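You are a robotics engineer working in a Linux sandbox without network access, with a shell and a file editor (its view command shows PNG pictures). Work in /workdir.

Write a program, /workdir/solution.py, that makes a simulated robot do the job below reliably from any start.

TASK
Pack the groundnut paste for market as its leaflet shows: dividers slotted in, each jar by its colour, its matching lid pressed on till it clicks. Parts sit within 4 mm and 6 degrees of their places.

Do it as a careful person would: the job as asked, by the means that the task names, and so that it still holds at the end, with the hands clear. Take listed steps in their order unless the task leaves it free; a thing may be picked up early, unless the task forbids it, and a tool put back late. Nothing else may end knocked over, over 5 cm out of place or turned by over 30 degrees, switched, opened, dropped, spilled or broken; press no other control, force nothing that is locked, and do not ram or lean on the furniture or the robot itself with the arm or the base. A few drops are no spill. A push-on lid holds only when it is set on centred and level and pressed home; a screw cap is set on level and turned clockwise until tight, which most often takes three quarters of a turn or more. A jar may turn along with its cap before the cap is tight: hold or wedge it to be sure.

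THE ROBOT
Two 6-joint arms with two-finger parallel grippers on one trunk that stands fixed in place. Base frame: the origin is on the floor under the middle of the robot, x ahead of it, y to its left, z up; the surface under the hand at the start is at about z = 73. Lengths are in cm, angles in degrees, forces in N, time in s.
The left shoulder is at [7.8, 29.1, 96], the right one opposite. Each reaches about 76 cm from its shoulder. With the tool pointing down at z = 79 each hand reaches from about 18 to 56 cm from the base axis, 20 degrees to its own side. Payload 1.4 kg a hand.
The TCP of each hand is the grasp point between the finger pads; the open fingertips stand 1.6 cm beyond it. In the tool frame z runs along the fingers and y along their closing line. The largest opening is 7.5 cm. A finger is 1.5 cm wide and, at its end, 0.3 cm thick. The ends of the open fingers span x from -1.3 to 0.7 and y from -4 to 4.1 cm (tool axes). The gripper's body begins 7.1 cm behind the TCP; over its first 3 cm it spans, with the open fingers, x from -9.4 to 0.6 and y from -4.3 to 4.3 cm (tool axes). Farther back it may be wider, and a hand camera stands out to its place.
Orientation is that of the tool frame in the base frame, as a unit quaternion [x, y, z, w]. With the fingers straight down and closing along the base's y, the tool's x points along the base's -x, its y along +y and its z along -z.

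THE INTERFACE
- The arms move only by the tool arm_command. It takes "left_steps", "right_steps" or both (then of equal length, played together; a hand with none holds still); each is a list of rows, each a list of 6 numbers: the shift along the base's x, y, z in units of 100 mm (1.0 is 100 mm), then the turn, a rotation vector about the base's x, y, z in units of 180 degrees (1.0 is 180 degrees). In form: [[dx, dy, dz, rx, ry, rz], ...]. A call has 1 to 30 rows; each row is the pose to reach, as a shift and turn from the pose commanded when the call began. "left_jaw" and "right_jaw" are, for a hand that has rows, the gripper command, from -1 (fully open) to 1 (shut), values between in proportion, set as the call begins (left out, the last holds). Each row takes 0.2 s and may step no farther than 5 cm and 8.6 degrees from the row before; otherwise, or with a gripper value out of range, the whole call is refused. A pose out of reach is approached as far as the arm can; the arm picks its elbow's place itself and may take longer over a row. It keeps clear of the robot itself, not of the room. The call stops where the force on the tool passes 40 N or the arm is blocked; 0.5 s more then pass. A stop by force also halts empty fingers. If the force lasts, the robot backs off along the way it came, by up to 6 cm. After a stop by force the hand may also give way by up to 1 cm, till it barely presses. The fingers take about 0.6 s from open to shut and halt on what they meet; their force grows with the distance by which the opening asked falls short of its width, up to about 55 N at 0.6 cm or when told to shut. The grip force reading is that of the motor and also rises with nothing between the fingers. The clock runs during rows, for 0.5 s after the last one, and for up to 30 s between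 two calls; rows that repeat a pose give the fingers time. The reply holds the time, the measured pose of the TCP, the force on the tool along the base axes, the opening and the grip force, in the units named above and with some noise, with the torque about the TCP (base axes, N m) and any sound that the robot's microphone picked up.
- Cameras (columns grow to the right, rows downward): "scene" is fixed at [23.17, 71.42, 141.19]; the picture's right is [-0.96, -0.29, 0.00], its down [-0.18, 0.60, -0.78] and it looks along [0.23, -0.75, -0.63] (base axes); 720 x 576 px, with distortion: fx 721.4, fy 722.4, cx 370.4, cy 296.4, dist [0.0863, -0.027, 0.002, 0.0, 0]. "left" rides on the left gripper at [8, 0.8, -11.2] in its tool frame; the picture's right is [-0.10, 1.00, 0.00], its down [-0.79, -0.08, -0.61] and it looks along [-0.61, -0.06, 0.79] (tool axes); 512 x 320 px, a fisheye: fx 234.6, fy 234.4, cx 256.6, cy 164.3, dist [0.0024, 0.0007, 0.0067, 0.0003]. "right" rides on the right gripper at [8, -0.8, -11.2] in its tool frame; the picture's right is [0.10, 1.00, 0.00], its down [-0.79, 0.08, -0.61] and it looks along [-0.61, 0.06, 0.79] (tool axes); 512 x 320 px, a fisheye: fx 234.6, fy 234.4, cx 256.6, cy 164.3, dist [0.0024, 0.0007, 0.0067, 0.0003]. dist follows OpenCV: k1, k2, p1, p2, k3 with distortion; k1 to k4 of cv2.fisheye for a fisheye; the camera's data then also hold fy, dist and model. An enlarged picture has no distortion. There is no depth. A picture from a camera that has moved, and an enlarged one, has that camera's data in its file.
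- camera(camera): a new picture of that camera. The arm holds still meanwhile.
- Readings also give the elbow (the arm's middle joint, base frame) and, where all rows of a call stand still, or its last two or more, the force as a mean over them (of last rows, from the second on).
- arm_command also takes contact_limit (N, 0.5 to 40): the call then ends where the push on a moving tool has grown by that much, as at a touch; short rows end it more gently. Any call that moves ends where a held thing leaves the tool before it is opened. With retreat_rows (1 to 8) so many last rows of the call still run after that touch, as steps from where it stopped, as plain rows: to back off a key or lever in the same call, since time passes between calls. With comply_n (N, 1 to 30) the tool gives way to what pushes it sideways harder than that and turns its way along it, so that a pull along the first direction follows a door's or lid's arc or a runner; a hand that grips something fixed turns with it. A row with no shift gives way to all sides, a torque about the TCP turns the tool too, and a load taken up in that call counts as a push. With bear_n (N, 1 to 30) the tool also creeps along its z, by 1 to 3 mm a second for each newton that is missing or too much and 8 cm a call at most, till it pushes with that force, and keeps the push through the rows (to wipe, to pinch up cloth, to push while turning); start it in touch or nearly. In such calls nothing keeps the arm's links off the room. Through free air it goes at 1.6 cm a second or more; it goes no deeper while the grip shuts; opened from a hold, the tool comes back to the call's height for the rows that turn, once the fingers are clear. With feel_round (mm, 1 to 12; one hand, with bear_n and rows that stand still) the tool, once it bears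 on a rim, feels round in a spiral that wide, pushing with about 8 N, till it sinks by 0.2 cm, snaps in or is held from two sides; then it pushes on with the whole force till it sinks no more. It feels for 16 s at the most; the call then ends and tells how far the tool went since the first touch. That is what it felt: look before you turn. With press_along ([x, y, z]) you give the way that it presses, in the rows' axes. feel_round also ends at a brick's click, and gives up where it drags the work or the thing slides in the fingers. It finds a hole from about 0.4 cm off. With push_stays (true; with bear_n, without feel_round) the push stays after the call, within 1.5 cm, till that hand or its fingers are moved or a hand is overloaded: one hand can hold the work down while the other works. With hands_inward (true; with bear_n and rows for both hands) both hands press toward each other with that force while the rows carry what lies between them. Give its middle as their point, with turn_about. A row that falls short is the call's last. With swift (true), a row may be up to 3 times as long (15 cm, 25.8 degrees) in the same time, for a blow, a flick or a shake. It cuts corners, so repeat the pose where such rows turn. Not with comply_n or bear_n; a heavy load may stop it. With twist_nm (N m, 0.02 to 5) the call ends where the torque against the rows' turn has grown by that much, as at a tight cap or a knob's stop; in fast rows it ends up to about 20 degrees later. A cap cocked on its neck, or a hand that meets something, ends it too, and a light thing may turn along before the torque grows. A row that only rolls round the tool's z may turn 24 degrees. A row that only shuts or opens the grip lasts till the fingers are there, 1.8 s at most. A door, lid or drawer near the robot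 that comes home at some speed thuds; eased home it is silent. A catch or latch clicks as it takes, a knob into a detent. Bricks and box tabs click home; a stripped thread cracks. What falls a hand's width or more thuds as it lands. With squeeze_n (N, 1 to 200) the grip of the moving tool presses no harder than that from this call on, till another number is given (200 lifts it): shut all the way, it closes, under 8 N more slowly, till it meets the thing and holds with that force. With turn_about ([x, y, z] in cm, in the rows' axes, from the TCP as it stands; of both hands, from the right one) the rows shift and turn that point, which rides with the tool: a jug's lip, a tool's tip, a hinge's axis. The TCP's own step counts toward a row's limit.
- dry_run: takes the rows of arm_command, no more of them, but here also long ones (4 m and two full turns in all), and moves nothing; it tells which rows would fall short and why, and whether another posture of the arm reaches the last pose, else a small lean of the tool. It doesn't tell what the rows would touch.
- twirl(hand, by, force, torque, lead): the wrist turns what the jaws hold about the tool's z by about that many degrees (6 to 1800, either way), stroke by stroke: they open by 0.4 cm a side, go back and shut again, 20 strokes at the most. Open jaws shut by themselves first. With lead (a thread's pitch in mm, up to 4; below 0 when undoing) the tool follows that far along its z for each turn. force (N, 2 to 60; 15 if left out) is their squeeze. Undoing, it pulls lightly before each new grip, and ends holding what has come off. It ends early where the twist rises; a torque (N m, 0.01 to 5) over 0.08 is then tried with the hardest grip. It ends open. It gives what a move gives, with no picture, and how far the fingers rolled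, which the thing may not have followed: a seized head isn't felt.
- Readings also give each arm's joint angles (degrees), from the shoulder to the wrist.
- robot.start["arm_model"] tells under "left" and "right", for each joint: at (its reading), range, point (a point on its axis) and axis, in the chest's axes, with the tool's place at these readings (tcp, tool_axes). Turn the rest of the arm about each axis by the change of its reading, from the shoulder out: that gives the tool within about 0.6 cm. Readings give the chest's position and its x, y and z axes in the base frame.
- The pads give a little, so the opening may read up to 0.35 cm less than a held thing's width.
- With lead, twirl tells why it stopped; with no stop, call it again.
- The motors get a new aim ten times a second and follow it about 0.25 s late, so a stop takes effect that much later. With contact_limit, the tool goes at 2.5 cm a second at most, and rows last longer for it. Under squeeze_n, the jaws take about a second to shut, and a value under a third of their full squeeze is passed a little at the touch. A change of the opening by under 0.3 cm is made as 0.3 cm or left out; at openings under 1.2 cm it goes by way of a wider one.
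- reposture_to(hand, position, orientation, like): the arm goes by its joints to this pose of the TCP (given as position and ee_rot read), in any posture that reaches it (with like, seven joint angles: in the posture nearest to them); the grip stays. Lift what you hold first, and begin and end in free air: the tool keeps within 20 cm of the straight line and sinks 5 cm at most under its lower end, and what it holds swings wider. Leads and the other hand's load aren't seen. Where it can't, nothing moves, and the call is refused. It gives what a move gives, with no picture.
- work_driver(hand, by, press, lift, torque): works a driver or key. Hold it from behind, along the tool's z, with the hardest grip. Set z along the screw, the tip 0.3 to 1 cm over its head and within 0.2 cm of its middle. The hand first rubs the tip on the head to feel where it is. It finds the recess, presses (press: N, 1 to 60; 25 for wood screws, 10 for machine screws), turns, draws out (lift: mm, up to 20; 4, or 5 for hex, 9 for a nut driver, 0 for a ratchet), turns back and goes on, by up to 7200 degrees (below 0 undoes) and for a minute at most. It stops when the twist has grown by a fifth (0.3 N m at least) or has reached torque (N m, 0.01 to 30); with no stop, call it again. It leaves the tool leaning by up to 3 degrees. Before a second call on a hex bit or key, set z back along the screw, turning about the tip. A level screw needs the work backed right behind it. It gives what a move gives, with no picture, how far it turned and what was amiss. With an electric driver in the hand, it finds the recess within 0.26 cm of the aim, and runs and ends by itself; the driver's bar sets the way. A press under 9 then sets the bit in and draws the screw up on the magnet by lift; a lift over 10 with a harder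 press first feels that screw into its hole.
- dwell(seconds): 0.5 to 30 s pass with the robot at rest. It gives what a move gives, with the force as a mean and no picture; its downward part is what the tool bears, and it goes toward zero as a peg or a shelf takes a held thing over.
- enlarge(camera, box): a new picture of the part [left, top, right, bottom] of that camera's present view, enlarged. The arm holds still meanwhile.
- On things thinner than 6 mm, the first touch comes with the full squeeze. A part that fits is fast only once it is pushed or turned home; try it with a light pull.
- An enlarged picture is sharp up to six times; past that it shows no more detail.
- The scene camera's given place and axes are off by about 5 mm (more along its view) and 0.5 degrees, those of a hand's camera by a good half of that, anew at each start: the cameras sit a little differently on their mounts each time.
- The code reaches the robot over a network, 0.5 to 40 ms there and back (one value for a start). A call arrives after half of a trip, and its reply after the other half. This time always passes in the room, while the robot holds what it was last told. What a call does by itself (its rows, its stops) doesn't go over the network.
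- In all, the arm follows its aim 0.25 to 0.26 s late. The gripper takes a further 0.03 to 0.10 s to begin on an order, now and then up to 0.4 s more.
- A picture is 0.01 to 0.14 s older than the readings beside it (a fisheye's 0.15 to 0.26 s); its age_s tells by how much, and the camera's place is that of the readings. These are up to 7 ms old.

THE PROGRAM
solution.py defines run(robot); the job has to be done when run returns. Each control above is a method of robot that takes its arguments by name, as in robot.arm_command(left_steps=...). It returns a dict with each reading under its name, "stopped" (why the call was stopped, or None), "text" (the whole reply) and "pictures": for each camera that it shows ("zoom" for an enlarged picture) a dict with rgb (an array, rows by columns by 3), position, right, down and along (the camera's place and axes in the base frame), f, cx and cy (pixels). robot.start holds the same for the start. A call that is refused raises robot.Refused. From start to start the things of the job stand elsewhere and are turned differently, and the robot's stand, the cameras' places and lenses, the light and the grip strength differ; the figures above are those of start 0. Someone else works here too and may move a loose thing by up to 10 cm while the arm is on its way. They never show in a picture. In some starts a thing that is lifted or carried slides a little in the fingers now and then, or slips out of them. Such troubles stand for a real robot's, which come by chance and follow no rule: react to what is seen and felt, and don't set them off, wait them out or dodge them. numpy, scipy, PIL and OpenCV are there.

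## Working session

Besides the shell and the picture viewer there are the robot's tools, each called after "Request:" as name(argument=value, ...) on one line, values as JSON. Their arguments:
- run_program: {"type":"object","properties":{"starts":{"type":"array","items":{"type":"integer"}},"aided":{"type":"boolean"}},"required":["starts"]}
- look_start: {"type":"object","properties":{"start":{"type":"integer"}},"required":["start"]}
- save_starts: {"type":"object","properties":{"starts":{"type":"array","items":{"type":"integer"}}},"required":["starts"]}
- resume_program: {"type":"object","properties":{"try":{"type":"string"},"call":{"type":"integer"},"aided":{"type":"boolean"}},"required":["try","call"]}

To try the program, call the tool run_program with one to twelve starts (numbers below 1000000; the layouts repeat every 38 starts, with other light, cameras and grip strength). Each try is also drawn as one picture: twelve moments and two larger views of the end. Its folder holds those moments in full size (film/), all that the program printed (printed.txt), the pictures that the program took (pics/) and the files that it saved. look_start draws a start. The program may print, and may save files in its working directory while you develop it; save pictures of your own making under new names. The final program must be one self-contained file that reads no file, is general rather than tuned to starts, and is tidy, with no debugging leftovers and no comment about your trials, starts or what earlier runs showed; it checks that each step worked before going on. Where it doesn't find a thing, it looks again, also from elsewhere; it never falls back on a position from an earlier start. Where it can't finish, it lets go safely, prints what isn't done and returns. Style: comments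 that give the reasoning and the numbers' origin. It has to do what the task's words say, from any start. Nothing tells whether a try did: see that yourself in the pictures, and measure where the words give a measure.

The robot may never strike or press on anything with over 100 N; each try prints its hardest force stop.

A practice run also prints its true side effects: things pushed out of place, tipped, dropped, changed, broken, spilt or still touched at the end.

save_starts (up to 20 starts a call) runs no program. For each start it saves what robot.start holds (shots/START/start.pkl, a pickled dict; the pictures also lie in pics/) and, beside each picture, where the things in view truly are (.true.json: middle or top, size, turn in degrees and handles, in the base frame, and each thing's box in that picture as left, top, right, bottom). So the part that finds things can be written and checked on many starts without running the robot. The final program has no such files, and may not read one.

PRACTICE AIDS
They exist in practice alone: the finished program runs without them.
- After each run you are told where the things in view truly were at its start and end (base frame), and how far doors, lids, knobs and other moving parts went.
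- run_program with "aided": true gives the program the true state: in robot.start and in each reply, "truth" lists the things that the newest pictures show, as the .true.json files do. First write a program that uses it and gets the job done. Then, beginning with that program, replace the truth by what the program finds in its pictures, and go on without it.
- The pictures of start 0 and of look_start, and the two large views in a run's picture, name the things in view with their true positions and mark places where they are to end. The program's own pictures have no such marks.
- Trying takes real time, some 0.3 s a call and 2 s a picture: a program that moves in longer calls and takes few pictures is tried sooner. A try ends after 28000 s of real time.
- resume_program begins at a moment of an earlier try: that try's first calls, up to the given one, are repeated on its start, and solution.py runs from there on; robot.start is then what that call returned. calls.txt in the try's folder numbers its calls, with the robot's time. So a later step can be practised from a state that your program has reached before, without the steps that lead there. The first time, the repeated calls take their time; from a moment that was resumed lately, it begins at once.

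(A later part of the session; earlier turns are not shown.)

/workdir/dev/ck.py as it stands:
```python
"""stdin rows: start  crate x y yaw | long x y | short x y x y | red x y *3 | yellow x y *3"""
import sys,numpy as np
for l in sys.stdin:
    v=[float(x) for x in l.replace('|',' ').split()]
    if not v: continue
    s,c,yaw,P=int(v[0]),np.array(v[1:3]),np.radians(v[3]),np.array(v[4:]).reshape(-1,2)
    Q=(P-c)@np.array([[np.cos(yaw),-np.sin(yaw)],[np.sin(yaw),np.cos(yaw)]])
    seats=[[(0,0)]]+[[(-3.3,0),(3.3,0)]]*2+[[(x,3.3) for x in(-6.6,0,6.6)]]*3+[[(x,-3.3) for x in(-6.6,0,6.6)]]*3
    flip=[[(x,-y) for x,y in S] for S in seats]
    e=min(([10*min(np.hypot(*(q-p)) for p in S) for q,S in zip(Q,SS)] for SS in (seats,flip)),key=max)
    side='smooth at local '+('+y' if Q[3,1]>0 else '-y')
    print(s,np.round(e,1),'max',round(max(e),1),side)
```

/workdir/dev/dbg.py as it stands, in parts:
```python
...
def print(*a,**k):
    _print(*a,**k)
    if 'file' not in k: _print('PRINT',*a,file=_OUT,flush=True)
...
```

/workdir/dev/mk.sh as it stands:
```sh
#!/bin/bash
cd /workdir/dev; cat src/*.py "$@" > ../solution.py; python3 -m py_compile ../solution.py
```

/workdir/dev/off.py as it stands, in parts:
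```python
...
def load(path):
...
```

Request:
run_program(starts=[342,343,344,345,346,347,348,349,350,351,352,353])

```text
start 342: the program ran to its end; ended at 1692 s after 868 calls; force stops 0; side effects: none; picture: runs/066_start342/film.png
truly, at the start (base frame, cm): market crate middle [51.3, 2.2, 75.3], turned -89.0 degrees; long divider middle [37.0, 2.7, 75.6], turned -72.0 degrees; short divider middle [29.0, 0.0, 75.6], turned -72.0 degrees; short divider middle [33.0, 1.4, 75.6], turned -72.0 degrees; smooth paste jar middle [61.7, 19.0, 76.1], turned -107.0 degrees; smooth paste jar middle [51.1, 30.3, 76.1], turned 172.0 degrees; smooth paste jar middle [37.3, 16.7, 76.1], turned -86.0 degrees; crunchy paste jar middle [63.3, 27.7, 76.1], turned 46.0 degrees; crunchy paste jar middle [51.9, 17.4, 76.1], turned -91.0 degrees; crunchy paste jar middle [39.0, 26.3, 76.1], turned -55.0 degrees; jar lid middle [61.2, -25.3, 73.8], turned 93.0 degrees; jar lid middle [53.5, -14.3, 73.8], turned -56.0 degrees; jar lid middle [38.3, -29.6, 73.8], turned -174.0 degrees; jar lid middle [63.3, -14.6, 73.8], turned 36.0 degrees; jar lid middle [46.6, -25.4, 73.8], turned 96.0 degrees; jar lid middle [36.2, -14.7, 73.8], turned -122.0 degrees
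truly, at the end (base frame, cm): market crate middle [50.0, 2.6, 75.3], turned -88.0 degrees; long divider middle [50.1, 2.7, 75.6], turned -88.0 degrees; short divider middle [50.2, -0.6, 75.6], turned 2.0 degrees; short divider middle [49.9, 6.0, 75.6], turned 2.0 degrees; smooth paste jar middle [46.9, -4.1, 76.9], turned -136.0 degrees; smooth paste jar middle [46.5, 9.1, 76.9], turned 126.0 degrees; smooth paste jar middle [46.8, 2.6, 76.9], turned -115.0 degrees; crunchy paste jar middle [53.6, -4.0, 76.9], turned 6.0 degrees; crunchy paste jar middle [53.2, 9.4, 76.9], turned -118.0 degrees; crunchy paste jar middle [53.4, 2.7, 76.9], turned -77.0 degrees; jar lid middle [46.5, 9.1, 79.6], turned 131.0 degrees; jar lid middle [46.9, -4.1, 79.6], turned -76.0 degrees; jar lid middle [46.8, 2.6, 79.6], turned -136.0 degrees; jar lid middle [53.4, 2.7, 79.6], turned 55.0 degrees; jar lid middle [53.6, -4.0, 79.6], turned 87.0 degrees; jar lid middle [53.2, 9.4, 79.6], turned -90.0 degrees
Trouble: the fingers closed to 0.0 cm on the yellow jar.
The crate is packed.

start 343: the program ran to its end; ended at 1749 s after 892 calls; force stops 0; side effects: none; picture: runs/066_start343/film.png
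truly, at the start (base frame, cm): market crate middle [51.5, -8.5, 75.3], turned -90.0 degrees; long divider middle [38.1, -6.8, 75.6], turned -104.0 degrees; short divider middle [29.9, -4.8, 75.6], turned -104.0 degrees; short divider middle [34.0, -5.8, 75.6], turned -104.0 degrees; smooth paste jar middle [56.3, 7.3, 76.1], turned -15.0 degrees; smooth paste jar middle [47.0, 16.6, 76.1], turned -83.0 degrees; smooth paste jar middle [36.6, 7.9, 76.1], turned 12.0 degrees; crunchy paste jar middle [65.2, 14.3, 76.1], turned -107.0 degrees; crunchy paste jar middle [46.9, 9.1, 76.1], turned 95.0 degrees; crunchy paste jar middle [38.3, 17.9, 76.1], turned -64.0 degrees; jar lid middle [68.7, -39.6, 73.8], turned 142.0 degrees; jar lid middle [48.1, -24.1, 73.8], turned 166.0 degrees; jar lid middle [32.3, -34.4, 73.8], turned 100.0 degrees; jar lid middle [60.2, -25.8, 73.8], turned 70.0 degrees; jar lid middle [56.2, -36.2, 73.8], turned 14.0 degrees; jar lid middle [36.0, -22.2, 73.8], turned 1.0 degrees
truly, at the end (base frame, cm): market crate middle [49.5, -9.1, 75.3], turned -92.0 degrees; long divider middle [49.5, -9.1, 75.6], turned -92.0 degrees; short divider middle [49.6, -5.8, 75.6], turned 178.0 degrees; short divider middle [49.4, -12.4, 75.6], turned 178.0 degrees; smooth paste jar middle [46.2, -9.0, 76.9], turned -35.0 degrees; smooth paste jar middle [46.6, -2.2, 76.9], turned -127.0 degrees; smooth paste jar middle [45.8, -15.6, 76.9], turned -1.0 degrees; crunchy paste jar middle [53.0, -2.6, 76.9], turned -134.0 degrees; crunchy paste jar middle [52.6, -16.0, 76.9], turned 100.0 degrees; crunchy paste jar middle [52.8, -9.3, 76.9], turned -98.0 degrees; jar lid middle [46.6, -2.2, 79.6], turned -162.0 degrees; jar lid middle [46.2, -9.0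, 79.6], turned 114.0 degrees; jar lid middle [45.8, -15.6, 79.6], turned 92.0 degrees; jar lid middle [52.8, -9.3, 79.6], turned 102.0 degrees; jar lid middle [52.6, -16.0, 79.6], turned 58.0 degrees; jar lid middle [53.0, -2.6, 79.7], turned -12.0 degrees
The crate is packed.

start 344: the program ran to its end; ended at 1879 s after 931 calls; force stops 0; side effects: none; picture: runs/066_start344/film.png
truly, at the start (base frame, cm): market crate middle [55.8, -10.1, 75.3], turned -89.0 degrees; long divider middle [45.2, -8.3, 75.6], turned -89.0 degrees; short divider middle [36.8, -8.4, 75.6], turned -89.0 degrees; short divider middle [41.0, -8.3, 75.6], turned -89.0 degrees; smooth paste jar middle [67.3, 6.6, 76.1], turned -162.0 degrees; smooth paste jar middle [55.5, 17.1, 76.1], turned -84.0 degrees; smooth paste jar middle [42.0, 7.7, 76.1], turned -59.0 degrees; crunchy paste jar middle [69.7, 16.1, 76.1], turned -168.0 degrees; crunchy paste jar middle [58.8, 8.0, 76.1], turned -75.0 degrees; crunchy paste jar middle [46.4, 16.7, 76.1], turned -51.0 degrees; jar lid middle [68.7, -34.7, 73.8], turned 174.0 degrees; jar lid middle [55.8, -26.2, 73.8], turned -1.0 degrees; jar lid middle [40.5, -34.0, 73.8], turned -1.0 degrees; jar lid middle [68.9, -23.6, 73.8], turned -20.0 degrees; jar lid middle [58.6, -33.9, 73.8], turned 94.0 degrees; jar lid middle [38.6, -23.2, 73.8], turned 176.0 degrees
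truly, at the end (base frame, cm): market crate middle [51.9, -10.4, 75.3], turned -90.0 degrees; long divider middle [52.0, -10.4, 75.6], turned -90.0 degrees; short divider middle [52.0, -7.1, 75.6], turned 180.0 degrees; short divider middle [52.0, -13.7, 75.6], turned 180.0 degrees; smooth paste jar middle [48.8, -10.5, 76.9], turned 165.0 degrees; smooth paste jar middle [48.5, -3.9, 76.9], turned -128.0 degrees; smooth paste jar middle [48.7, -17.0, 76.9], turned -59.0 degrees; crunchy paste jar middle [55.3, -10.4, 76.9], turned 150.0 degrees; crunchy paste jar middle [55.1, -3.9, 76.9], turned -102.0 degrees; crunchy paste jar middle [55.3, -16.9, 76.9], turned -77.0 degrees; jar lid middle [48.5, -3.9, 79.6], turned -160.0 degrees; jar lid middle [48.7, -17.0, 79.6], turned 32.0 degrees; jar lid middle [48.8, -10.5, 79.6], turned 20.0 degrees; jar lid middle [55.1, -3.9, 79.6], turned 2.0 degrees; jar lid middle [55.3, -10.4, 79.6], turned 131.0 degrees; jar lid middle [55.3, -16.9, 79.6], turned -166.0 degrees
The crate is packed.

start 345: the program ran to its end; ended at 1760 s after 895 calls; force stops 0; side effects: none; picture: runs/066_start345/film.png
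truly, at the start (base frame, cm): market crate middle [48.6, 1.6, 75.3], turned -93.0 degrees; long divider middle [31.2, 0.1, 75.6], turned -58.0 degrees; short divider middle [24.1, -4.2, 75.6], turned -58.0 degrees; short divider middle [27.7, -2.0, 75.6], turned -58.0 degrees; smooth paste jar middle [62.5, 20.9, 76.1], turned 156.0 degrees; smooth paste jar middle [44.5, 26.9, 76.1], turned -85.0 degrees; smooth paste jar middle [30.3, 20.0, 76.1], turned -36.0 degrees; crunchy paste jar middle [53.5, 26.9, 76.1], turned -110.0 degrees; crunchy paste jar middle [48.4, 18.4, 76.1], turned 114.0 degrees; crunchy paste jar middle [36.6, 28.5, 76.1], turned -174.0 degrees; jar lid middle [55.2, -29.3, 73.8], turned 49.0 degrees; jar lid middle [44.3, -14.3, 73.8], turned 5.0 degrees; jar lid middle [32.5, -27.5, 73.8], turned -172.0 degrees; jar lid middle [53.1, -16.4, 73.8], turned 11.0 degrees; jar lid middle [45.0, -26.7, 73.8], turned -15.0 degrees; jar lid middle [31.6, -15.8, 73.8], turned 16.0 degrees
truly, at the end (base frame, cm): market crate middle [47.3, 2.2, 75.3], turned -98.0 degrees; long divider middle [47.4, 2.2, 75.6], turned -98.0 degrees; short divider middle [47.8, 5.4, 75.6], turned 172.0 degrees; short divider middle [46.9, -1.0, 75.6], turned 172.0 degrees; smooth paste jar middle [45.0, 9.1, 76.9], turned 116.0 degrees; smooth paste jar middle [43.1, -3.8, 76.9], turned -123.0 degrees; smooth paste jar middle [44.1, 2.6, 76.9], turned -44.0 degrees; crunchy paste jar middle [50.6, 1.6, 76.9], turned -153.0 degrees; crunchy paste jar middle [49.7, -4.7, 76.9], turned 78.0 degrees; crunchy paste jar middle [51.5, 8.4, 76.9], turned 139.0 degrees; jar lid middle [44.1, 2.7, 79.7], turned 56.0 degrees; jar lid middle [45.0, 9.1, 79.6], turned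 27.0 degrees; jar lid middle [43.1, -3.8, 79.6], turned 146.0 degrees; jar lid middle [50.6, 1.6, 79.6], turned 29.0 degrees; jar lid middle [49.7, -4.7, 79.6], turned 10.0 degrees; jar lid middle [51.5, 8.4, 79.6], turned 21.0 degrees
The crate is packed.

start 346: the program ran to its end; ended at 1751 s after 903 calls; force stops 0; side effects: none; picture: runs/066_start346/film.png
truly, at the start (base frame, cm): market crate middle [46.5, 11.5, 75.3], turned -90.0 degrees; long divider middle [34.4, 13.2, 75.6], turned -102.0 degrees; short divider middle [26.1, 14.9, 75.6], turned -102.0 degrees; short divider middle [30.2, 14.1, 75.6], turned -102.0 degrees; smooth paste jar middle [58.6, 28.1, 76.1], turned 115.0 degrees; smooth paste jar middle [44.8, 36.9, 76.1], turned -91.0 degrees; smooth paste jar middle [36.3, 29.0, 76.1], turned -64.0 degrees; crunchy paste jar middle [54.1, 36.6, 76.1], turned -106.0 degrees; crunchy paste jar middle [49.4, 28.3, 76.1], turned -14.0 degrees; crunchy paste jar middle [26.1, 28.3, 76.1], turned -68.0 degrees; jar lid middle [64.5, -18.6, 73.8], turned 176.0 degrees; jar lid middle [53.2, -9.3, 73.8], turned -47.0 degrees; jar lid middle [24.2, -10.8, 73.8], turned -23.0 degrees; jar lid middle [59.1, 2.6, 73.8], turned -121.0 degrees; jar lid middle [43.0, -11.2, 73.8], turned 36.0 degrees; jar lid middle [29.0, -2.3, 73.8], turned 78.0 degrees
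truly, at the end (base frame, cm): market crate middle [44.3, 12.4, 75.3], turned -91.0 degrees; long divider middle [44.2, 12.4, 75.6], turned -91.0 degrees; short divider middle [44.1, 9.1, 75.6], turned -1.0 degrees; short divider middle [44.2, 15.7, 75.6], turned -1.0 degrees; smooth paste jar middle [41.1, 18.9, 76.9], turned 77.0 degrees; smooth paste jar middle [41.0, 12.4, 76.9], turned -131.0 degrees; smooth paste jar middle [40.9, 5.7, 76.9], turned -106.0 degrees; crunchy paste jar middle [47.6, 12.2, 76.9], turned -134.0 degrees; crunchy paste jar middle [47.7, 18.8, 76.9], turned -59.0 degrees; crunchy paste jar middle [47.4, 5.7, 76.9], turned -42.0 degrees; jar lid middle [41.0, 12.4, 79.6], turned -134.0 degrees; jar lid middle [40.9, 5.7, 79.6], turned -26.0 degrees; jar lid middle [41.1, 18.9, 79.6], turned 45.0 degrees; jar lid middle [47.6, 12.2, 79.7], turned -91.0 degrees; jar lid middle [47.4, 5.7, 79.7], turned 52.0 degrees; jar lid middle [47.7, 18.8, 79.6], turned 71.0 degrees
The crate is packed.

start 347: the program ran to its end; ended at 1766 s after 892 calls; force stops 0; side effects: none; picture: runs/066_start347/film.png
truly, at the start (base frame, cm): market crate middle [51.5, 11.5, 75.3], turned -90.0 degrees; long divider middle [39.1, 12.9, 75.6], turned -102.0 degrees; short divider middle [30.9, 14.7, 75.6], turned -102.0 degrees; short divider middle [35.0, 13.8, 75.6], turned -102.0 degrees; smooth paste jar middle [64.4, 24.3, 76.1], turned -116.0 degrees; smooth paste jar middle [49.5, 36.9, 76.1], turned -85.0 degrees; smooth paste jar middle [38.6, 27.5, 76.1], turned -88.0 degrees; crunchy paste jar middle [58.6, 34.0, 76.1], turned -145.0 degrees; crunchy paste jar middle [47.4, 28.5, 76.1], turned -72.0 degrees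; crunchy paste jar middle [37.5, 35.5, 76.1], turned -109.0 degrees; jar lid middle [62.8, -13.7, 73.8], turned -1.0 degrees; jar lid middle [51.5, -8.3, 73.8], turned -63.0 degrees; jar lid middle [36.0, -16.7, 73.8], turned -104.0 degrees; jar lid middle [62.9, -5.5, 73.8], turned -85.0 degrees; jar lid middle [49.3, -19.4, 73.8], turned 155.0 degrees; jar lid middle [34.8, -5.3, 73.8], turned 40.0 degrees
truly, at the end (base frame, cm): market crate middle [49.3, 12.9, 75.3], turned -91.0 degrees; long divider middle [49.4, 12.9, 75.6], turned -91.0 degrees; short divider middle [49.3, 9.6, 75.6], turned -1.0 degrees; short divider middle [49.4, 16.1, 75.6], turned -2.0 degrees; smooth paste jar middle [46.1, 12.7, 76.9], turned -154.0 degrees; smooth paste jar middle [46.3, 19.6, 76.9], turned -125.0 degrees; smooth paste jar middle [45.8, 6.2, 76.9], turned -125.0 degrees; crunchy paste jar middle [52.5, 6.1, 76.9], turned 175.0 degrees; crunchy paste jar middle [52.6, 12.9, 76.9], turned -125.0 degrees; crunchy paste jar middle [52.9, 19.4, 76.9], turned -146.0 degrees; jar lid middle [46.3, 19.6, 79.6], turned 56.0 degrees; jar lid middle [45.9, 6.2, 79.7], turned -75.0 degrees; jar lid middle [46.1, 12.7, 79.6], turned -68.0 degrees; jar lid middle [52.5, 6.1, 79.6], turned -80.0 degrees; jar lid middle [52.6, 12.9, 79.6], turned -174.0 degrees; jar lid middle [52.9, 19.4, 79.6], turned 45.0 degrees
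The crate is packed.

start 348: the program ran to its end; ended at 2500 s after 1371 calls; force stops 0; side effects: none; picture: runs/066_start348/film.png
truly, at the start (base frame, cm): market crate middle [39.7, 12.0, 75.3], turned -87.0 degrees; long divider middle [26.0, 10.4, 75.6], turned -80.0 degrees; short divider middle [17.7, 9.0, 75.6], turned -80.0 degrees; short divider middle [21.8, 9.7, 75.6], turned -80.0 degrees; smooth paste jar middle [55.0, 14.1, 76.1], turned 172.0 degrees; smooth paste jar middle [40.6, 35.7, 76.1], turned -85.0 degrees; smooth paste jar middle [26.2, 25.5, 76.1], turned -31.0 degrees; crunchy paste jar middle [54.4, 24.5, 76.1], turned 58.0 degrees; crunchy paste jar middle [40.6, 27.8, 76.1], turned -83.0 degrees; crunchy paste jar middle [26.7, 34.5, 76.1], turned -77.0 degrees; jar lid middle [52.2, -14.8, 73.8], turned -61.0 degrees; jar lid middle [36.3, -3.9, 73.8], turned -91.0 degrees; jar lid middle [32.0, -14.1, 73.8], turned 92.0 degrees; jar lid middle [55.5, -4.7, 73.8], turned -154.0 degrees; jar lid middle [40.1, -11.4, 73.8], turned -6.0 degrees; jar lid middle [26.1, -5.9, 73.8], turned -85.0 degrees
truly, at the end (base frame, cm): market crate middle [41.1, 12.3, 75.3], turned -89.0 degrees; long divider middle [41.1, 12.3, 75.6], turned -89.0 degrees; short divider middle [41.2, 9.0, 75.6], turned -179.0 degrees; short divider middle [41.1, 15.5, 75.6], turned 1.0 degrees; smooth paste jar middle [37.9, 18.9, 76.9], turned 150.0 degrees; smooth paste jar middle [38.2, 5.4, 76.9], turned -120.0 degrees; smooth paste jar middle [38.1, 12.1, 76.9], turned -38.0 degrees; crunchy paste jar middle [44.2, 5.6, 76.9], turned 36.0 degrees; crunchy paste jar middle [44.6, 18.6, 76.9], turned -127.0 degrees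; crunchy paste jar middle [44.8, 12.5, 76.9], turned 145.0 degrees; jar lid middle [52.2, -14.8, 73.8], turned -61.0 degrees; jar lid middle [36.3, -3.9, 73.8], turned -91.0 degrees; jar lid middle [32.0, -14.1, 73.8], turned 92.0 degrees; jar lid middle [43.3, 7.2, 79.5], turned -72.0 degrees; jar lid middle [42.0, -8.8, 73.8], turned -36.0 degrees; jar lid middle [44.6, 18.6, 79.6], turned -56.0 degrees
Trouble: the red lid is not where it was.
Trouble: the red lid is not where it was.
Trouble: the red lid is not where it was.
Trouble: the red lid is not where it was.
Trouble: the red lid is not where it was.
Trouble: the red lid is not where it was.
Trouble: the red lid is not where it was.
Trouble: the red lid is not where it was.
Trouble: the red lid is not where it was.
Trouble: the red lid is not where it was.
Trouble: the red lid is not where it was.
Trouble: the red lid has turned in the fingers.
Gave up: the step of the red lids does not succeed. Not done: red lids, yellow lids

start 349: the program ran to its end; ended at 1981 s after 1008 calls; force stops 0; side effects: none; picture: runs/066_start349/film.png
truly, at the start (base frame, cm): market crate middle [56.2, -9.5, 75.3], turned -90.0 degrees; long divider middle [41.6, -7.7, 75.6], turned -99.0 degrees; short divider middle [33.2, -6.5, 75.6], turned -99.0 degrees; short divider middle [37.4, -7.1, 75.6], turned -99.0 degrees; smooth paste jar middle [64.2, 6.5, 76.1], turned 8.0 degrees; smooth paste jar middle [62.0, 16.4, 76.1], turned -86.0 degrees; smooth paste jar middle [44.6, 7.6, 76.1], turned -73.0 degrees; crunchy paste jar middle [71.9, 21.5, 76.1], turned 112.0 degrees; crunchy paste jar middle [55.1, 6.3, 76.1], turned -100.0 degrees; crunchy paste jar middle [36.1, 15.4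, 76.1], turned -68.0 degrees; jar lid middle [63.3, -30.0, 73.8], turned -71.0 degrees; jar lid middle [53.3, -27.2, 73.8], turned -4.0 degrees; jar lid middle [45.7, -36.6, 73.8], turned -178.0 degrees; jar lid middle [68.6, -14.7, 73.8], turned -168.0 degrees; jar lid middle [55.6, -39.2, 73.8], turned -84.0 degrees; jar lid middle [42.0, -26.7, 73.8], turned 122.0 degrees
truly, at the end (base frame, cm): market crate middle [55.6, -9.0, 75.3], turned -88.0 degrees; long divider middle [55.5, -9.0, 75.6], turned -88.0 degrees; short divider middle [55.6, -12.3, 75.6], turned -178.0 degrees; short divider middle [55.4, -5.8, 75.6], turned -178.0 degrees; smooth paste jar middle [52.1, -9.3, 76.9], turned -11.0 degrees; smooth paste jar middle [52.1, -2.6, 76.9], turned -118.0 degrees; smooth paste jar middle [52.5, -15.8, 76.9], turned -73.0 degrees; crunchy paste jar middle [58.9, -8.9, 76.9], turned 61.0 degrees; crunchy paste jar middle [58.8, -2.4, 76.9], turned -85.0 degrees; crunchy paste jar middle [59.2, -15.5, 76.9], turned -80.0 degrees; jar lid middle [52.1, -2.6, 79.6], turned -88.0 degrees; jar lid middle [52.1, -9.3, 79.7], turned -43.0 degrees; jar lid middle [52.5, -15.8, 79.6], turned -162.0 degrees; jar lid middle [58.8, -2.4, 79.6], turned -149.0 degrees; jar lid middle [58.9, -8.9, 79.6], turned -62.0 degrees; jar lid middle [59.2, -15.5, 79.7], turned 154.0 degrees
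The crate is packed.

start 350: the program ran to its end; ended at 1647 s after 848 calls; force stops 0; side effects: none; picture: runs/066_start350/film.png
truly, at the start (base frame, cm): market crate middle [45.1, 11.8, 75.3], turned -89.0 degrees; long divider middle [31.8, 11.1, 75.6], turned -70.0 degrees; short divider middle [23.9, 8.3, 75.6], turned -70.0 degrees; short divider middle [27.9, 9.7, 75.6], turned -70.0 degrees; smooth paste jar middle [59.0, 28.4, 76.1], turned 62.0 degrees; smooth paste jar middle [48.6, 37.6, 76.1], turned 139.0 degrees; smooth paste jar middle [31.6, 27.3, 76.1], turned 69.0 degrees; crunchy paste jar middle [58.9, 38.4, 76.1], turned -4.0 degrees; crunchy paste jar middle [48.3, 28.4, 76.1], turned 99.0 degrees; crunchy paste jar middle [29.7, 36.4, 76.1], turned 159.0 degrees; jar lid middle [58.0, -17.8, 73.8], turned 120.0 degrees; jar lid middle [46.6, -5.6, 73.8], turned 3.0 degrees; jar lid middle [30.3, -16.8, 73.8], turned 14.0 degrees; jar lid middle [59.7, -8.6, 73.8], turned 159.0 degrees; jar lid middle [47.5, -15.2, 73.8], turned 127.0 degrees; jar lid middle [37.5, -7.6, 73.8], turned 15.0 degrees
truly, at the end (base frame, cm): market crate middle [43.6, 12.1, 75.3], turned -87.0 degrees; long divider middle [43.6, 12.1, 75.6], turned -87.0 degrees; short divider middle [43.7, 8.7, 75.6], turned -177.0 degrees; short divider middle [43.4, 15.3, 75.6], turned 3.0 degrees; smooth paste jar middle [39.8, 18.5, 76.9], turned 22.0 degrees; smooth paste jar middle [40.5, 5.4, 76.9], turned 104.0 degrees; smooth paste jar middle [40.2, 11.8, 76.9], turned 49.0 degrees; crunchy paste jar middle [47.0, 12.2, 76.9], turned -47.0 degrees; crunchy paste jar middle [47.2, 5.6, 76.9], turned 60.0 degrees; crunchy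 paste jar middle [46.5, 18.8, 76.9], turned 143.0 degrees; jar lid middle [40.5, 5.4, 79.6], turned 126.0 degrees; jar lid middle [40.2, 11.8, 79.6], turned -13.0 degrees; jar lid middle [39.8, 18.5, 79.6], turned 79.0 degrees; jar lid middle [47.0, 12.2, 79.6], turned -175.0 degrees; jar lid middle [47.2, 5.6, 79.6], turned 148.0 degrees; jar lid middle [46.5, 18.8, 79.6], turned 51.0 degrees
Trouble: the red jar is not where it was.
The crate is packed.

start 351: the program ran to its end; ended at 2482 s after 1223 calls; force stops 0; side effects: none; picture: runs/066_start351/film.png
truly, at the start (base frame, cm): market crate middle [56.5, 1.5, 75.3], turned -90.0 degrees; long divider middle [44.3, 1.4, 75.6], turned -86.0 degrees; short divider middle [35.9, 0.8, 75.6], turned -86.0 degrees; short divider middle [40.1, 1.1, 75.6], turned -86.0 degrees; smooth paste jar middle [68.1, 17.9, 76.1], turned -35.0 degrees; smooth paste jar middle [55.2, 27.7, 76.1], turned 171.0 degrees; smooth paste jar middle [42.0, 16.6, 76.1], turned 13.0 degrees; crunchy paste jar middle [74.2, 27.3, 76.1], turned -178.0 degrees; crunchy paste jar middle [50.3, 17.7, 76.1], turned -100.0 degrees; crunchy paste jar middle [41.7, 26.3, 76.1], turned -51.0 degrees; jar lid middle [74.8, -29.2, 73.8], turned 162.0 degrees; jar lid middle [55.5, -15.8, 73.8], turned 27.0 degrees; jar lid middle [41.4, -22.5, 73.8], turned 1.0 degrees; jar lid middle [64.9, -16.6, 73.8], turned -7.0 degrees; jar lid middle [65.0, -26.8, 73.8], turned 32.0 degrees; jar lid middle [36.4, -13.5, 73.8], turned 9.0 degrees
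truly, at the end (base frame, cm): market crate middle [53.5, 3.2, 75.3], turned -91.0 degrees; long divider middle [53.6, 3.2, 75.6], turned -91.0 degrees; short divider middle [53.6, 6.5, 75.6], turned -1.0 degrees; short divider middle [53.6, -0.1, 75.6], turned 179.0 degrees; smooth paste jar middle [50.1, -3.4, 76.9], turned -69.0 degrees; smooth paste jar middle [50.3, 3.3, 76.9], turned 137.0 degrees; smooth paste jar middle [50.4, 9.9, 76.9], turned -9.0 degrees; crunchy paste jar middle [56.8, -3.4, 76.9], turned 151.0 degrees; crunchy paste jar middle [56.9, 3.3, 76.9], turned -128.0 degrees; crunchy paste jar middle [57.0, 9.8, 76.9], turned -83.0 degrees; jar lid middle [50.4, 9.9, 79.6], turned -138.0 degrees; jar lid middle [50.1, -3.4, 79.6], turned 42.0 degrees; jar lid middle [50.3, 3.3, 79.6], turned 42.0 degrees; jar lid middle [56.9, 3.3, 79.6], turned 13.0 degrees; jar lid middle [56.8, -3.4, 79.6], turned 67.0 degrees; jar lid middle [57.0, 9.8, 79.6], turned 24.0 degrees
Trouble: the red jar is not where it was.
Trouble: the left arm was stopped: stopped in row 5 (left hand): the held thing left the tool; the commanded pose is now the measured one.
Trouble: the yellow lid has turned in the fingers.
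Trouble: the left arm was stopped: stopped in row 9 (left hand): the held thing left the tool; the commanded pose is now the measured one.
The crate is packed.

start 352: the program ran to its end; ended at 1771 s after 883 calls; force stops 0; side effects: none; picture: runs/066_start352/film.png
truly, at the start (base frame, cm): market crate middle [49.6, 5.0, 75.3], turned -92.0 degrees; long divider middle [38.0, 7.1, 75.6], turned -85.0 degrees; short divider middle [29.6, 6.4, 75.6], turned -85.0 degrees; short divider middle [33.8, 6.7, 75.6], turned -85.0 degrees; smooth paste jar middle [62.3, 22.0, 76.1], turned -110.0 degrees; smooth paste jar middle [54.2, 31.8, 76.1], turned -79.0 degrees; smooth paste jar middle [38.7, 23.4, 76.1], turned 3.0 degrees; crunchy paste jar middle [62.9, 31.5, 76.1], turned 50.0 degrees; crunchy paste jar middle [53.5, 22.8, 76.1], turned -75.0 degrees; crunchy paste jar middle [30.1, 24.6, 76.1], turned -44.0 degrees; jar lid middle [70.8, -19.0, 73.8], turned 98.0 degrees; jar lid middle [48.6, -11.5, 73.8], turned 6.0 degrees; jar lid middle [32.3, -17.4, 73.8], turned 98.0 degrees; jar lid middle [57.6, -12.1, 73.8], turned 159.0 degrees; jar lid middle [50.6, -22.1, 73.8], turned -30.0 degrees; jar lid middle [33.7, -7.6, 73.8], turned 5.0 degrees
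truly, at the end (base frame, cm): market crate middle [48.5, 6.3, 75.3], turned -92.0 degrees; long divider middle [48.6, 6.3, 75.6], turned -92.0 degrees; short divider middle [48.5, 3.1, 75.6], turned -2.0 degrees; short divider middle [48.7, 9.7, 75.6], turned -2.0 degrees; smooth paste jar middle [45.5, 13.0, 76.9], turned -148.0 degrees; smooth paste jar middle [45.2, 6.5, 76.9], turned -127.0 degrees; smooth paste jar middle [45.0, -0.2, 76.9], turned -22.0 degrees; crunchy paste jar middle [51.6, -0.4, 76.9], turned 14.0 degrees; crunchy paste jar middle [51.9, 6.2, 76.9], turned -113.0 degrees; crunchy paste jar middle [52.2, 12.9, 76.9], turned -52.0 degrees; jar lid middle [45.2, 6.5, 79.6], turned 118.0 degrees; jar lid middle [45.0, -0.2, 79.6], turned -7.0 degrees; jar lid middle [45.5, 13.0, 79.6], turned 146.0 degrees; jar lid middle [51.6, -0.4, 79.6], turned 173.0 degrees; jar lid middle [51.9, 6.2, 79.6], turned 6.0 degrees; jar lid middle [52.2, 12.9, 79.6], turned 10.0 degrees
The crate is packed.

start 353: the program ran to its end; ended at 1959 s after 1002 calls; force stops 0; side effects: none; picture: runs/066_start353/film.png
truly, at the start (base frame, cm): market crate middle [50.4, 2.1, 75.3], turned 1.0 degrees; long divider middle [31.3, 14.6, 75.6], turned -84.0 degrees; short divider middle [23.0, 13.7, 75.6], turned -84.0 degrees; short divider middle [27.2, 14.1, 75.6], turned -84.0 degrees; smooth paste jar middle [60.6, 15.8, 76.1], turned 70.0 degrees; smooth paste jar middle [43.8, 31.1, 76.1], turned -75.0 degrees; smooth paste jar middle [39.8, 18.7, 76.1], turned 27.0 degrees; crunchy paste jar middle [63.2, 28.1, 76.1], turned 171.0 degrees; crunchy paste jar middle [54.4, 26.1, 76.1], turned 110.0 degrees; crunchy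 paste jar middle [33.0, 29.8, 76.1], turned 63.0 degrees; jar lid middle [59.9, -23.6, 73.8], turned 120.0 degrees; jar lid middle [34.7, -0.8, 73.8], turned -2.0 degrees; jar lid middle [26.5, -16.1, 73.8], turned 31.0 degrees; jar lid middle [54.2, -12.2, 73.8], turned 54.0 degrees; jar lid middle [38.2, -22.1, 73.8], turned -128.0 degrees; jar lid middle [22.8, -0.7, 73.8], turned -4.0 degrees
truly, at the end (base frame, cm): market crate middle [49.9, 2.7, 75.3], turned -3.0 degrees; long divider middle [49.9, 2.8, 75.6], turned -3.0 degrees; short divider middle [46.5, 2.9, 75.6], turned -93.0 degrees; short divider middle [53.2, 2.6, 75.6], turned -93.0 degrees; smooth paste jar middle [56.5, -0.9, 76.9], turned 31.0 degrees; smooth paste jar middle [49.7, -0.4, 76.9], turned -129.0 degrees; smooth paste jar middle [43.1, -0.4, 76.9], turned 7.0 degrees; crunchy paste jar middle [56.6, 5.6, 76.9], turned 121.0 degrees; crunchy paste jar middle [50.0, 5.9, 76.9], turned 62.0 degrees; crunchy paste jar middle [43.4, 6.2, 76.9], turned 14.0 degrees; jar lid middle [49.7, -0.4, 79.6], turned 146.0 degrees; jar lid middle [56.5, -0.9, 79.6], turned 1.0 degrees; jar lid middle [43.1, -0.4, 79.6], turned 76.0 degrees; jar lid middle [50.0, 5.9, 79.6], turned 71.0 degrees; jar lid middle [43.4, 6.2, 79.6], turned -87.0 degrees; jar lid middle [56.6, 5.6, 79.6], turned 33.0 degrees
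Trouble: the red jar is not where it was.
Trouble: the left arm was stopped: stopped in row 6 (left hand): the held thing left the tool; the commanded pose is now the measured one.
The crate is packed.
```

```bash
cd /workdir/dev; python3 ck.py <<'E'
342 50.0 2.6 -88 50.1 2.7 50.2 -0.6 49.9 6.0 46.9 -4.1 46.5 9.1 46.8 2.6 53.6 -4.0 53.2 9.4 53.4 2.7
343 49.5 -9.1 -92 49.5 -9.1 49.6 -5.8 49.4 -12.4 46.2 -9.0 46.6 -2.2 45.8 -15.6 53.0 -2.6 52.6 -16.0 52.8 -9.3
344 51.9 -10.4 -90 52.0 -10.4 52.0 -7.1 52.0 -13.7 48.8 -10.5 48.5 -3.9 48.7 -17.0 55.3 -10.4 55.1 -3.9 55.3 -16.9
345 47.3 2.2 -98 47.4 2.2 47.8 5.4 46.9 -1.0 45.0 9.1 43.1 -3.8 44.1 2.6 50.6 1.6 49.7 -4.7 51.5 8.4
346 44.3 12.4 -91 44.2 12.4 44.1 9.1 44.2 15.7 41.1 18.9 41.0 12.4 40.9 5.7 47.6 12.2 47.7 18.8 47.4 5.7
347 49.3 12.9 -91 49.4 12.9 49.3 9.6 49.4 16.1 46.1 12.7 46.3 19.6 45.8 6.2 52.5 6.1 52.6 12.9 52.9 19.4
349 55.6 -9.0 -88 55.5 -9.0 55.6 -12.3 55.4 -5.8 52.1 -9.3 52.1 -2.6 52.5 -15.8 58.9 -8.9 58.8 -2.4 59.2 -15.5
350 43.6 12.1 -87 43.6 12.1 43.7 8.7 43.4 15.3 39.8 18.5 40.5 5.4 40.2 11.8 47.0 12.2 47.2 5.6 46.5 18.8
351 53.5 3.2 -91 53.6 3.2 53.6 6.5 53.6 -0.1 50.1 -3.4 50.3 3.3 50.4 9.9 56.8 -3.4 56.9 3.3 57.0 9.8
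352 48.5 6.3 -92 48.6 6.3 48.5 3.1 48.7 9.7 45.5 13.0 45.2 6.5 45.0 -0.2 51.6 -0.4 51.9 6.2 52.2 12.9
353 49.9 2.7 -3 49.9 2.8 46.5 2.9 53.2 2.6 56.5 -0.9 49.7 -0.4 43.1 -0.4 56.6 5.6 50.0 5.9 43.4 6.2
E
ls /workdir/runs/066_start348 /workdir/runs/066_start348/film; ls /workdir/runs/066_start348/pics | grep png | wc -l; sed -n '700,703p' /workdir/runs/066_start348/calls.txt | cut -c1-200
```

```text
342 [1.4 1.3 1.  0.3 0.3 1.5 1.4 1.6 1. ] max 1.6 smooth at local -y
343 [0.  0.2 0.2 0.2 2.5 1.7 0.3 1.9 0.8] max 2.5 smooth at local -y
344 [1.  1.  1.  2.2 1.4 1.  1.  1.4 1.4] max 2.2 smooth at local -y
345 [1.  0.8 0.9 1.1 0.8 0.9 1.4 1.1 1.2] max 1.4 smooth at local -y
346 [1.  1.4 1.6 1.6 0.6 1.6 1.4 1.4 0.9] max 1.6 smooth at local -y
347 [1.  0.6 1.1 2.8 1.9 1.8 1.4 0.6 1.9] max 2.8 smooth at local -y
349 [1.  1.2 1.3 2.7 0.9 0.9 0.2 1.7 0.7] max 2.7 smooth at local -y
350 [0.  1.3 1.  1.6 1.6 1.6 1.3 0.9 0.8] max 1.6 smooth at local -y
351 [1.  0.4 1.6 0.6 1.1 0.9 1.3 1.9 1. ] max 1.9 smooth at local -y
352 [1.  1.5 1.3 0.7 0.8 0.3 0.3 1.  2.1] max 2.1 smooth at local -y
353 [1.  1.1 0.7 1.9 2.  1.5 0.8 1.2 1.6] max 2.0 smooth at local -y
/workdir/runs/066_start348:
calls.txt
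film
film.png
pics
printed.txt
solution.py

/workdir/runs/066_start348/film:
00_0s.png
01_57s.png
02_187s.png
03_304s.png
04_596s.png
05_909s.png
06_1257s.png
07_1444s.png
08_1776s.png
09_1973s.png
10_2304s.png
11_2500s.png
387
700 1374.0 s arm_command
701 1374.7 s arm_command
702 1374.8 s camera
703 1379.5 s arm_command
```

View /workdir/runs/066_start348/film.png

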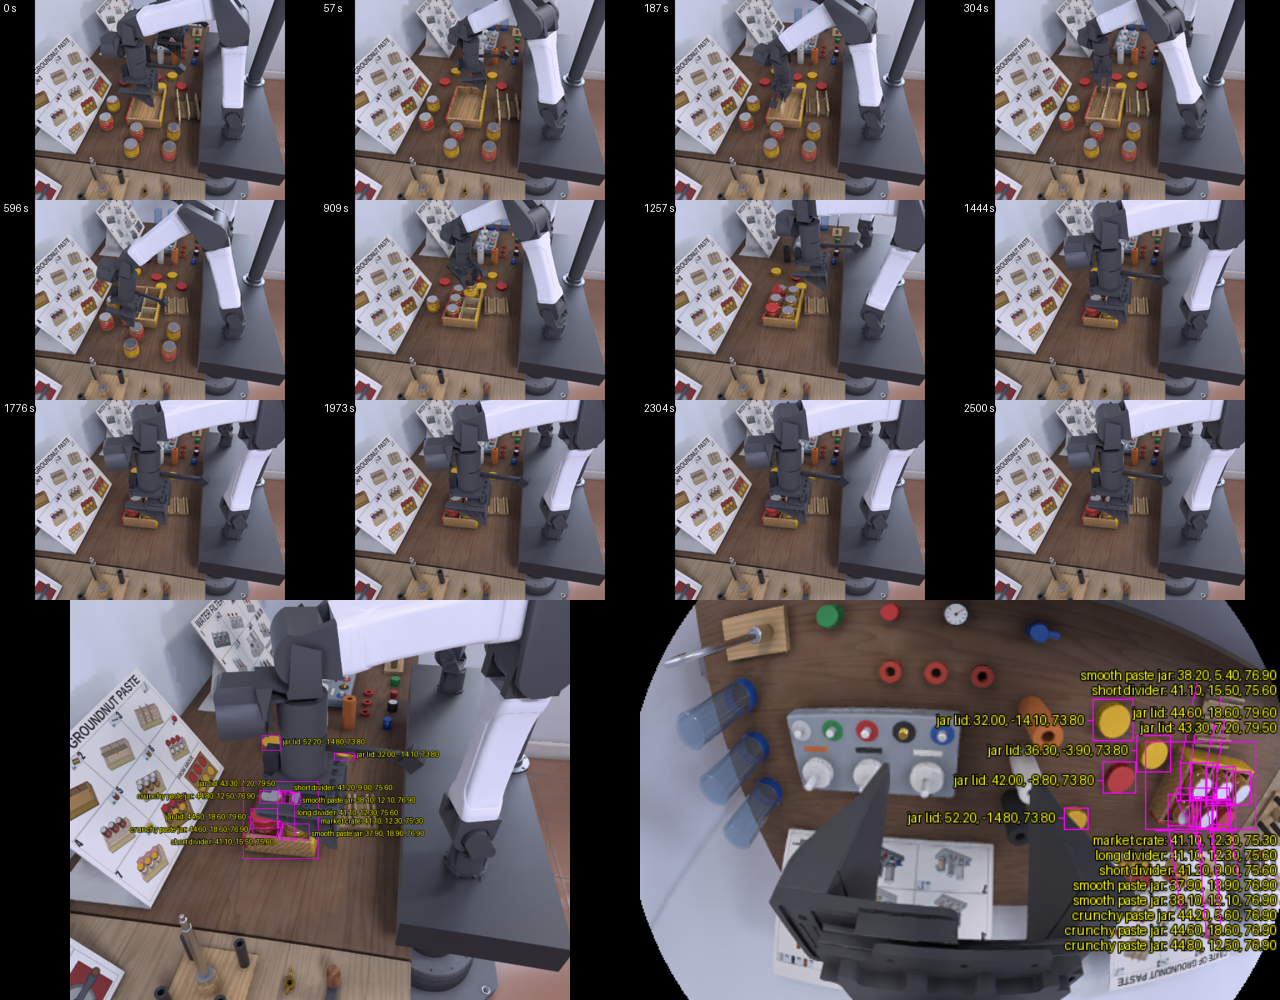

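```bash
cd /workdir/runs/066_start348; awk '$2>1180 && $2<1420 && $4!="arm_command"{printf "%s:%s:%s ",$1,$2,substr($4,1,3)}' calls.txt; echo; ls pics | grep png | sort -n | awk -F_ '$1>610 && $1<730' | tr '\n' ' '
cat > /workdir/dev/mos.py <<'E'
import sys,glob,cv2,numpy as np
# mos.py run first last [scale] [cols]: mosaic of the program's pictures
d,a,b=sys.argv[1],int(sys.argv[2]),int(sys.argv[3]);s=int(sys.argv[4]) if len(sys.argv)>4 else 256;c=int(sys.argv[5]) if len(sys.argv)>5 else 5
F=sorted((int(f.split('/')[-1].split('_')[0]),f) for f in glob.glob(f'/workdir/runs/{d}/pics/*.png'))
I=[]
for n,f in F:
    if a<=n<=b:
        im=cv2.imread(f);k=s/max(im.shape[:2]);im=cv2.resize(im,None,fx=k,fy=k,interpolation=cv2.INTER_AREA);t=np.zeros((s,s,3),'uint8');t[:im.shape[0],:im.shape[1]]=im[:s,:s]
        cv2.putText(t,f.split('/')[-1][:-4],(3,14),0,.5,(0,255,0),1);I.append(t)
I+=[I[0]*0]*(-len(I)%c)
cv2.imwrite('/workdir/dev/v.png',np.vstack([np.hstack(I[i:i+c]) for i in range(0,len(I),c)]))
E
python3 /workdir/dev/mos.py 066_start348 625 700 256 6
```

```text
588:1180.5:enl 592:1186.5:enl 596:1195.0:enl 600:1204.4:enl 604:1209.5:enl 613:1228.3:enl 617:1234.9:enl 621:1241.4:enl 624:1245.4:cam 627:1249.0:cam 630:1252.5:cam 633:1258.0:cam 636:1262.2:cam 639:1266.5:cam 643:1275.4:cam 646:1279.5:cam 650:1284.5:cam 654:1291.6:cam 657:1296.5:cam 660:1301.1:cam 664:1309.2:cam 668:1314.2:cam 672:1319.3:cam 674:1324.8:cam 678:1335.1:enl 685:1350.4:enl 689:1357.0:enl 693:1363.5:enl 696:1367.5:cam 699:1371.2:cam 702:1374.8:cam 705:1380.3:cam 708:1384.5:cam 711:1388.9:cam 715:1397.6:cam 718:1401.8:cam 721:1406.0:cam 725:1413.0:cam 728:1417.8:cam 
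614_zoom.png 617_zoom.png 620_zoom.png 624_zoom.png 627_zoom.png 630_zoom.png 634_zoom.png 637_zoom.png 640_zoom.png 644_zoom.png 649_zoom.png 653_zoom.png 657_zoom.png 666_zoom.png 670_zoom.png 674_zoom.png 677_left.png 680_left.png 683_left.png 687_left.png 690_left.png 693_left.png 697_right.png 700_right.png 704_right.png 708_left.png 711_left.png 714_left.png 718_right.png 722_right.png 726_right.png 729_scene.png 
```

View /workdir/dev/v.png

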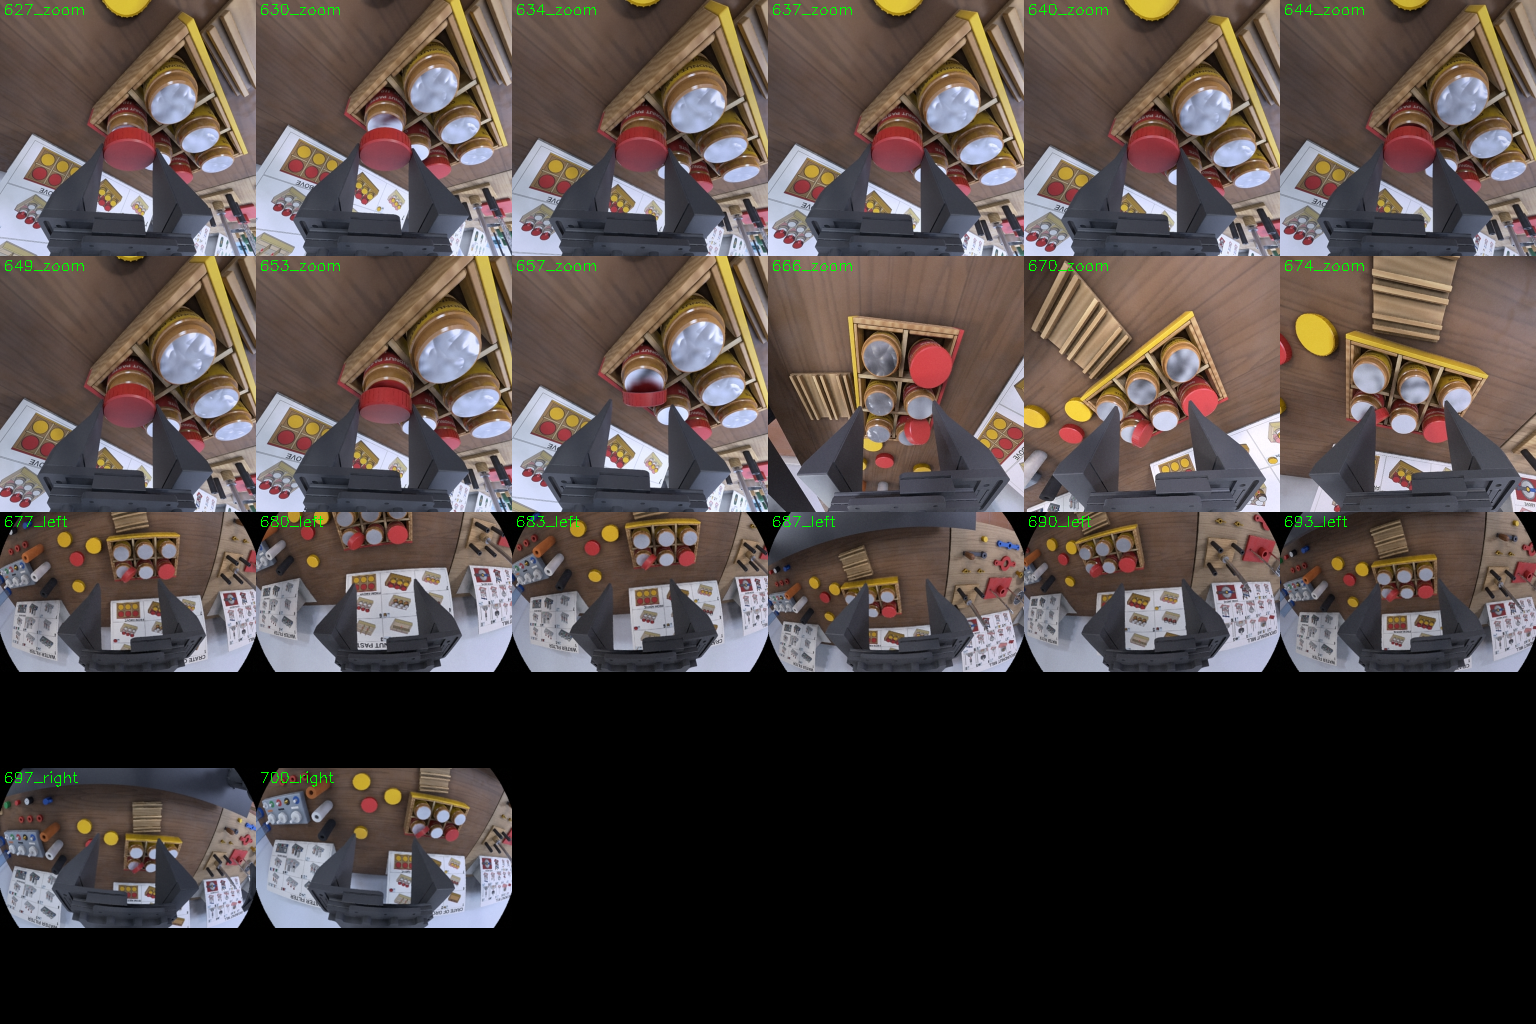

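```bash
cd /workdir/dev; python3 - <<'E'
import cv2,numpy as np,json
D='/workdir/runs/066_start348/pics/'
I=[]
for n in (617,620,624,627,630,634,637,640,644,649,653,657):
    im=cv2.imread(D+f'{n}_zoom.png')[150:400,130:380].copy();cv2.putText(im,str(n),(3,14),0,.5,(0,255,0),1);I.append(im)
    j=json.load(open(D+f'{n}_zoom.json'));print(n,j['position'],j['along'])
cv2.imwrite('v.png',np.vstack([np.hstack(I[:6]),np.hstack(I[6:])]))
E
./mk.sh dbg.py
```

```text
617 [46.06, -10.58, 85.16] [0.7173, 0.5003, -0.485]
620 [45.97, -11.06, 82.97] [0.7116, 0.4957, -0.4979]
624 [46.19, -11.08, 85.33] [0.7163, 0.4976, -0.4892]
627 [36.5, -2.94, 93.19] [0.5219, 0.6517, -0.5504]
630 [37.11, -2.62, 93.4] [0.5318, 0.6633, -0.5265]
634 [37.12, -2.77, 90.5] [0.5273, 0.6584, -0.5371]
637 [37.52, -2.24, 91.28] [0.501, 0.628, -0.5955]
640 [37.51, -2.14, 91.35] [0.4921, 0.6207, -0.6104]
644 [38.18, -1.75, 92.27] [0.4902, 0.6224, -0.6102]
649 [38.43, -1.44, 91.25] [0.4892, 0.6227, -0.6107]
653 [37.77, -1.88, 90.03] [0.5285, 0.6547, -0.5405]
657 [37.7, -2.01, 92.33] [0.5251, 0.6493, -0.5501]
```

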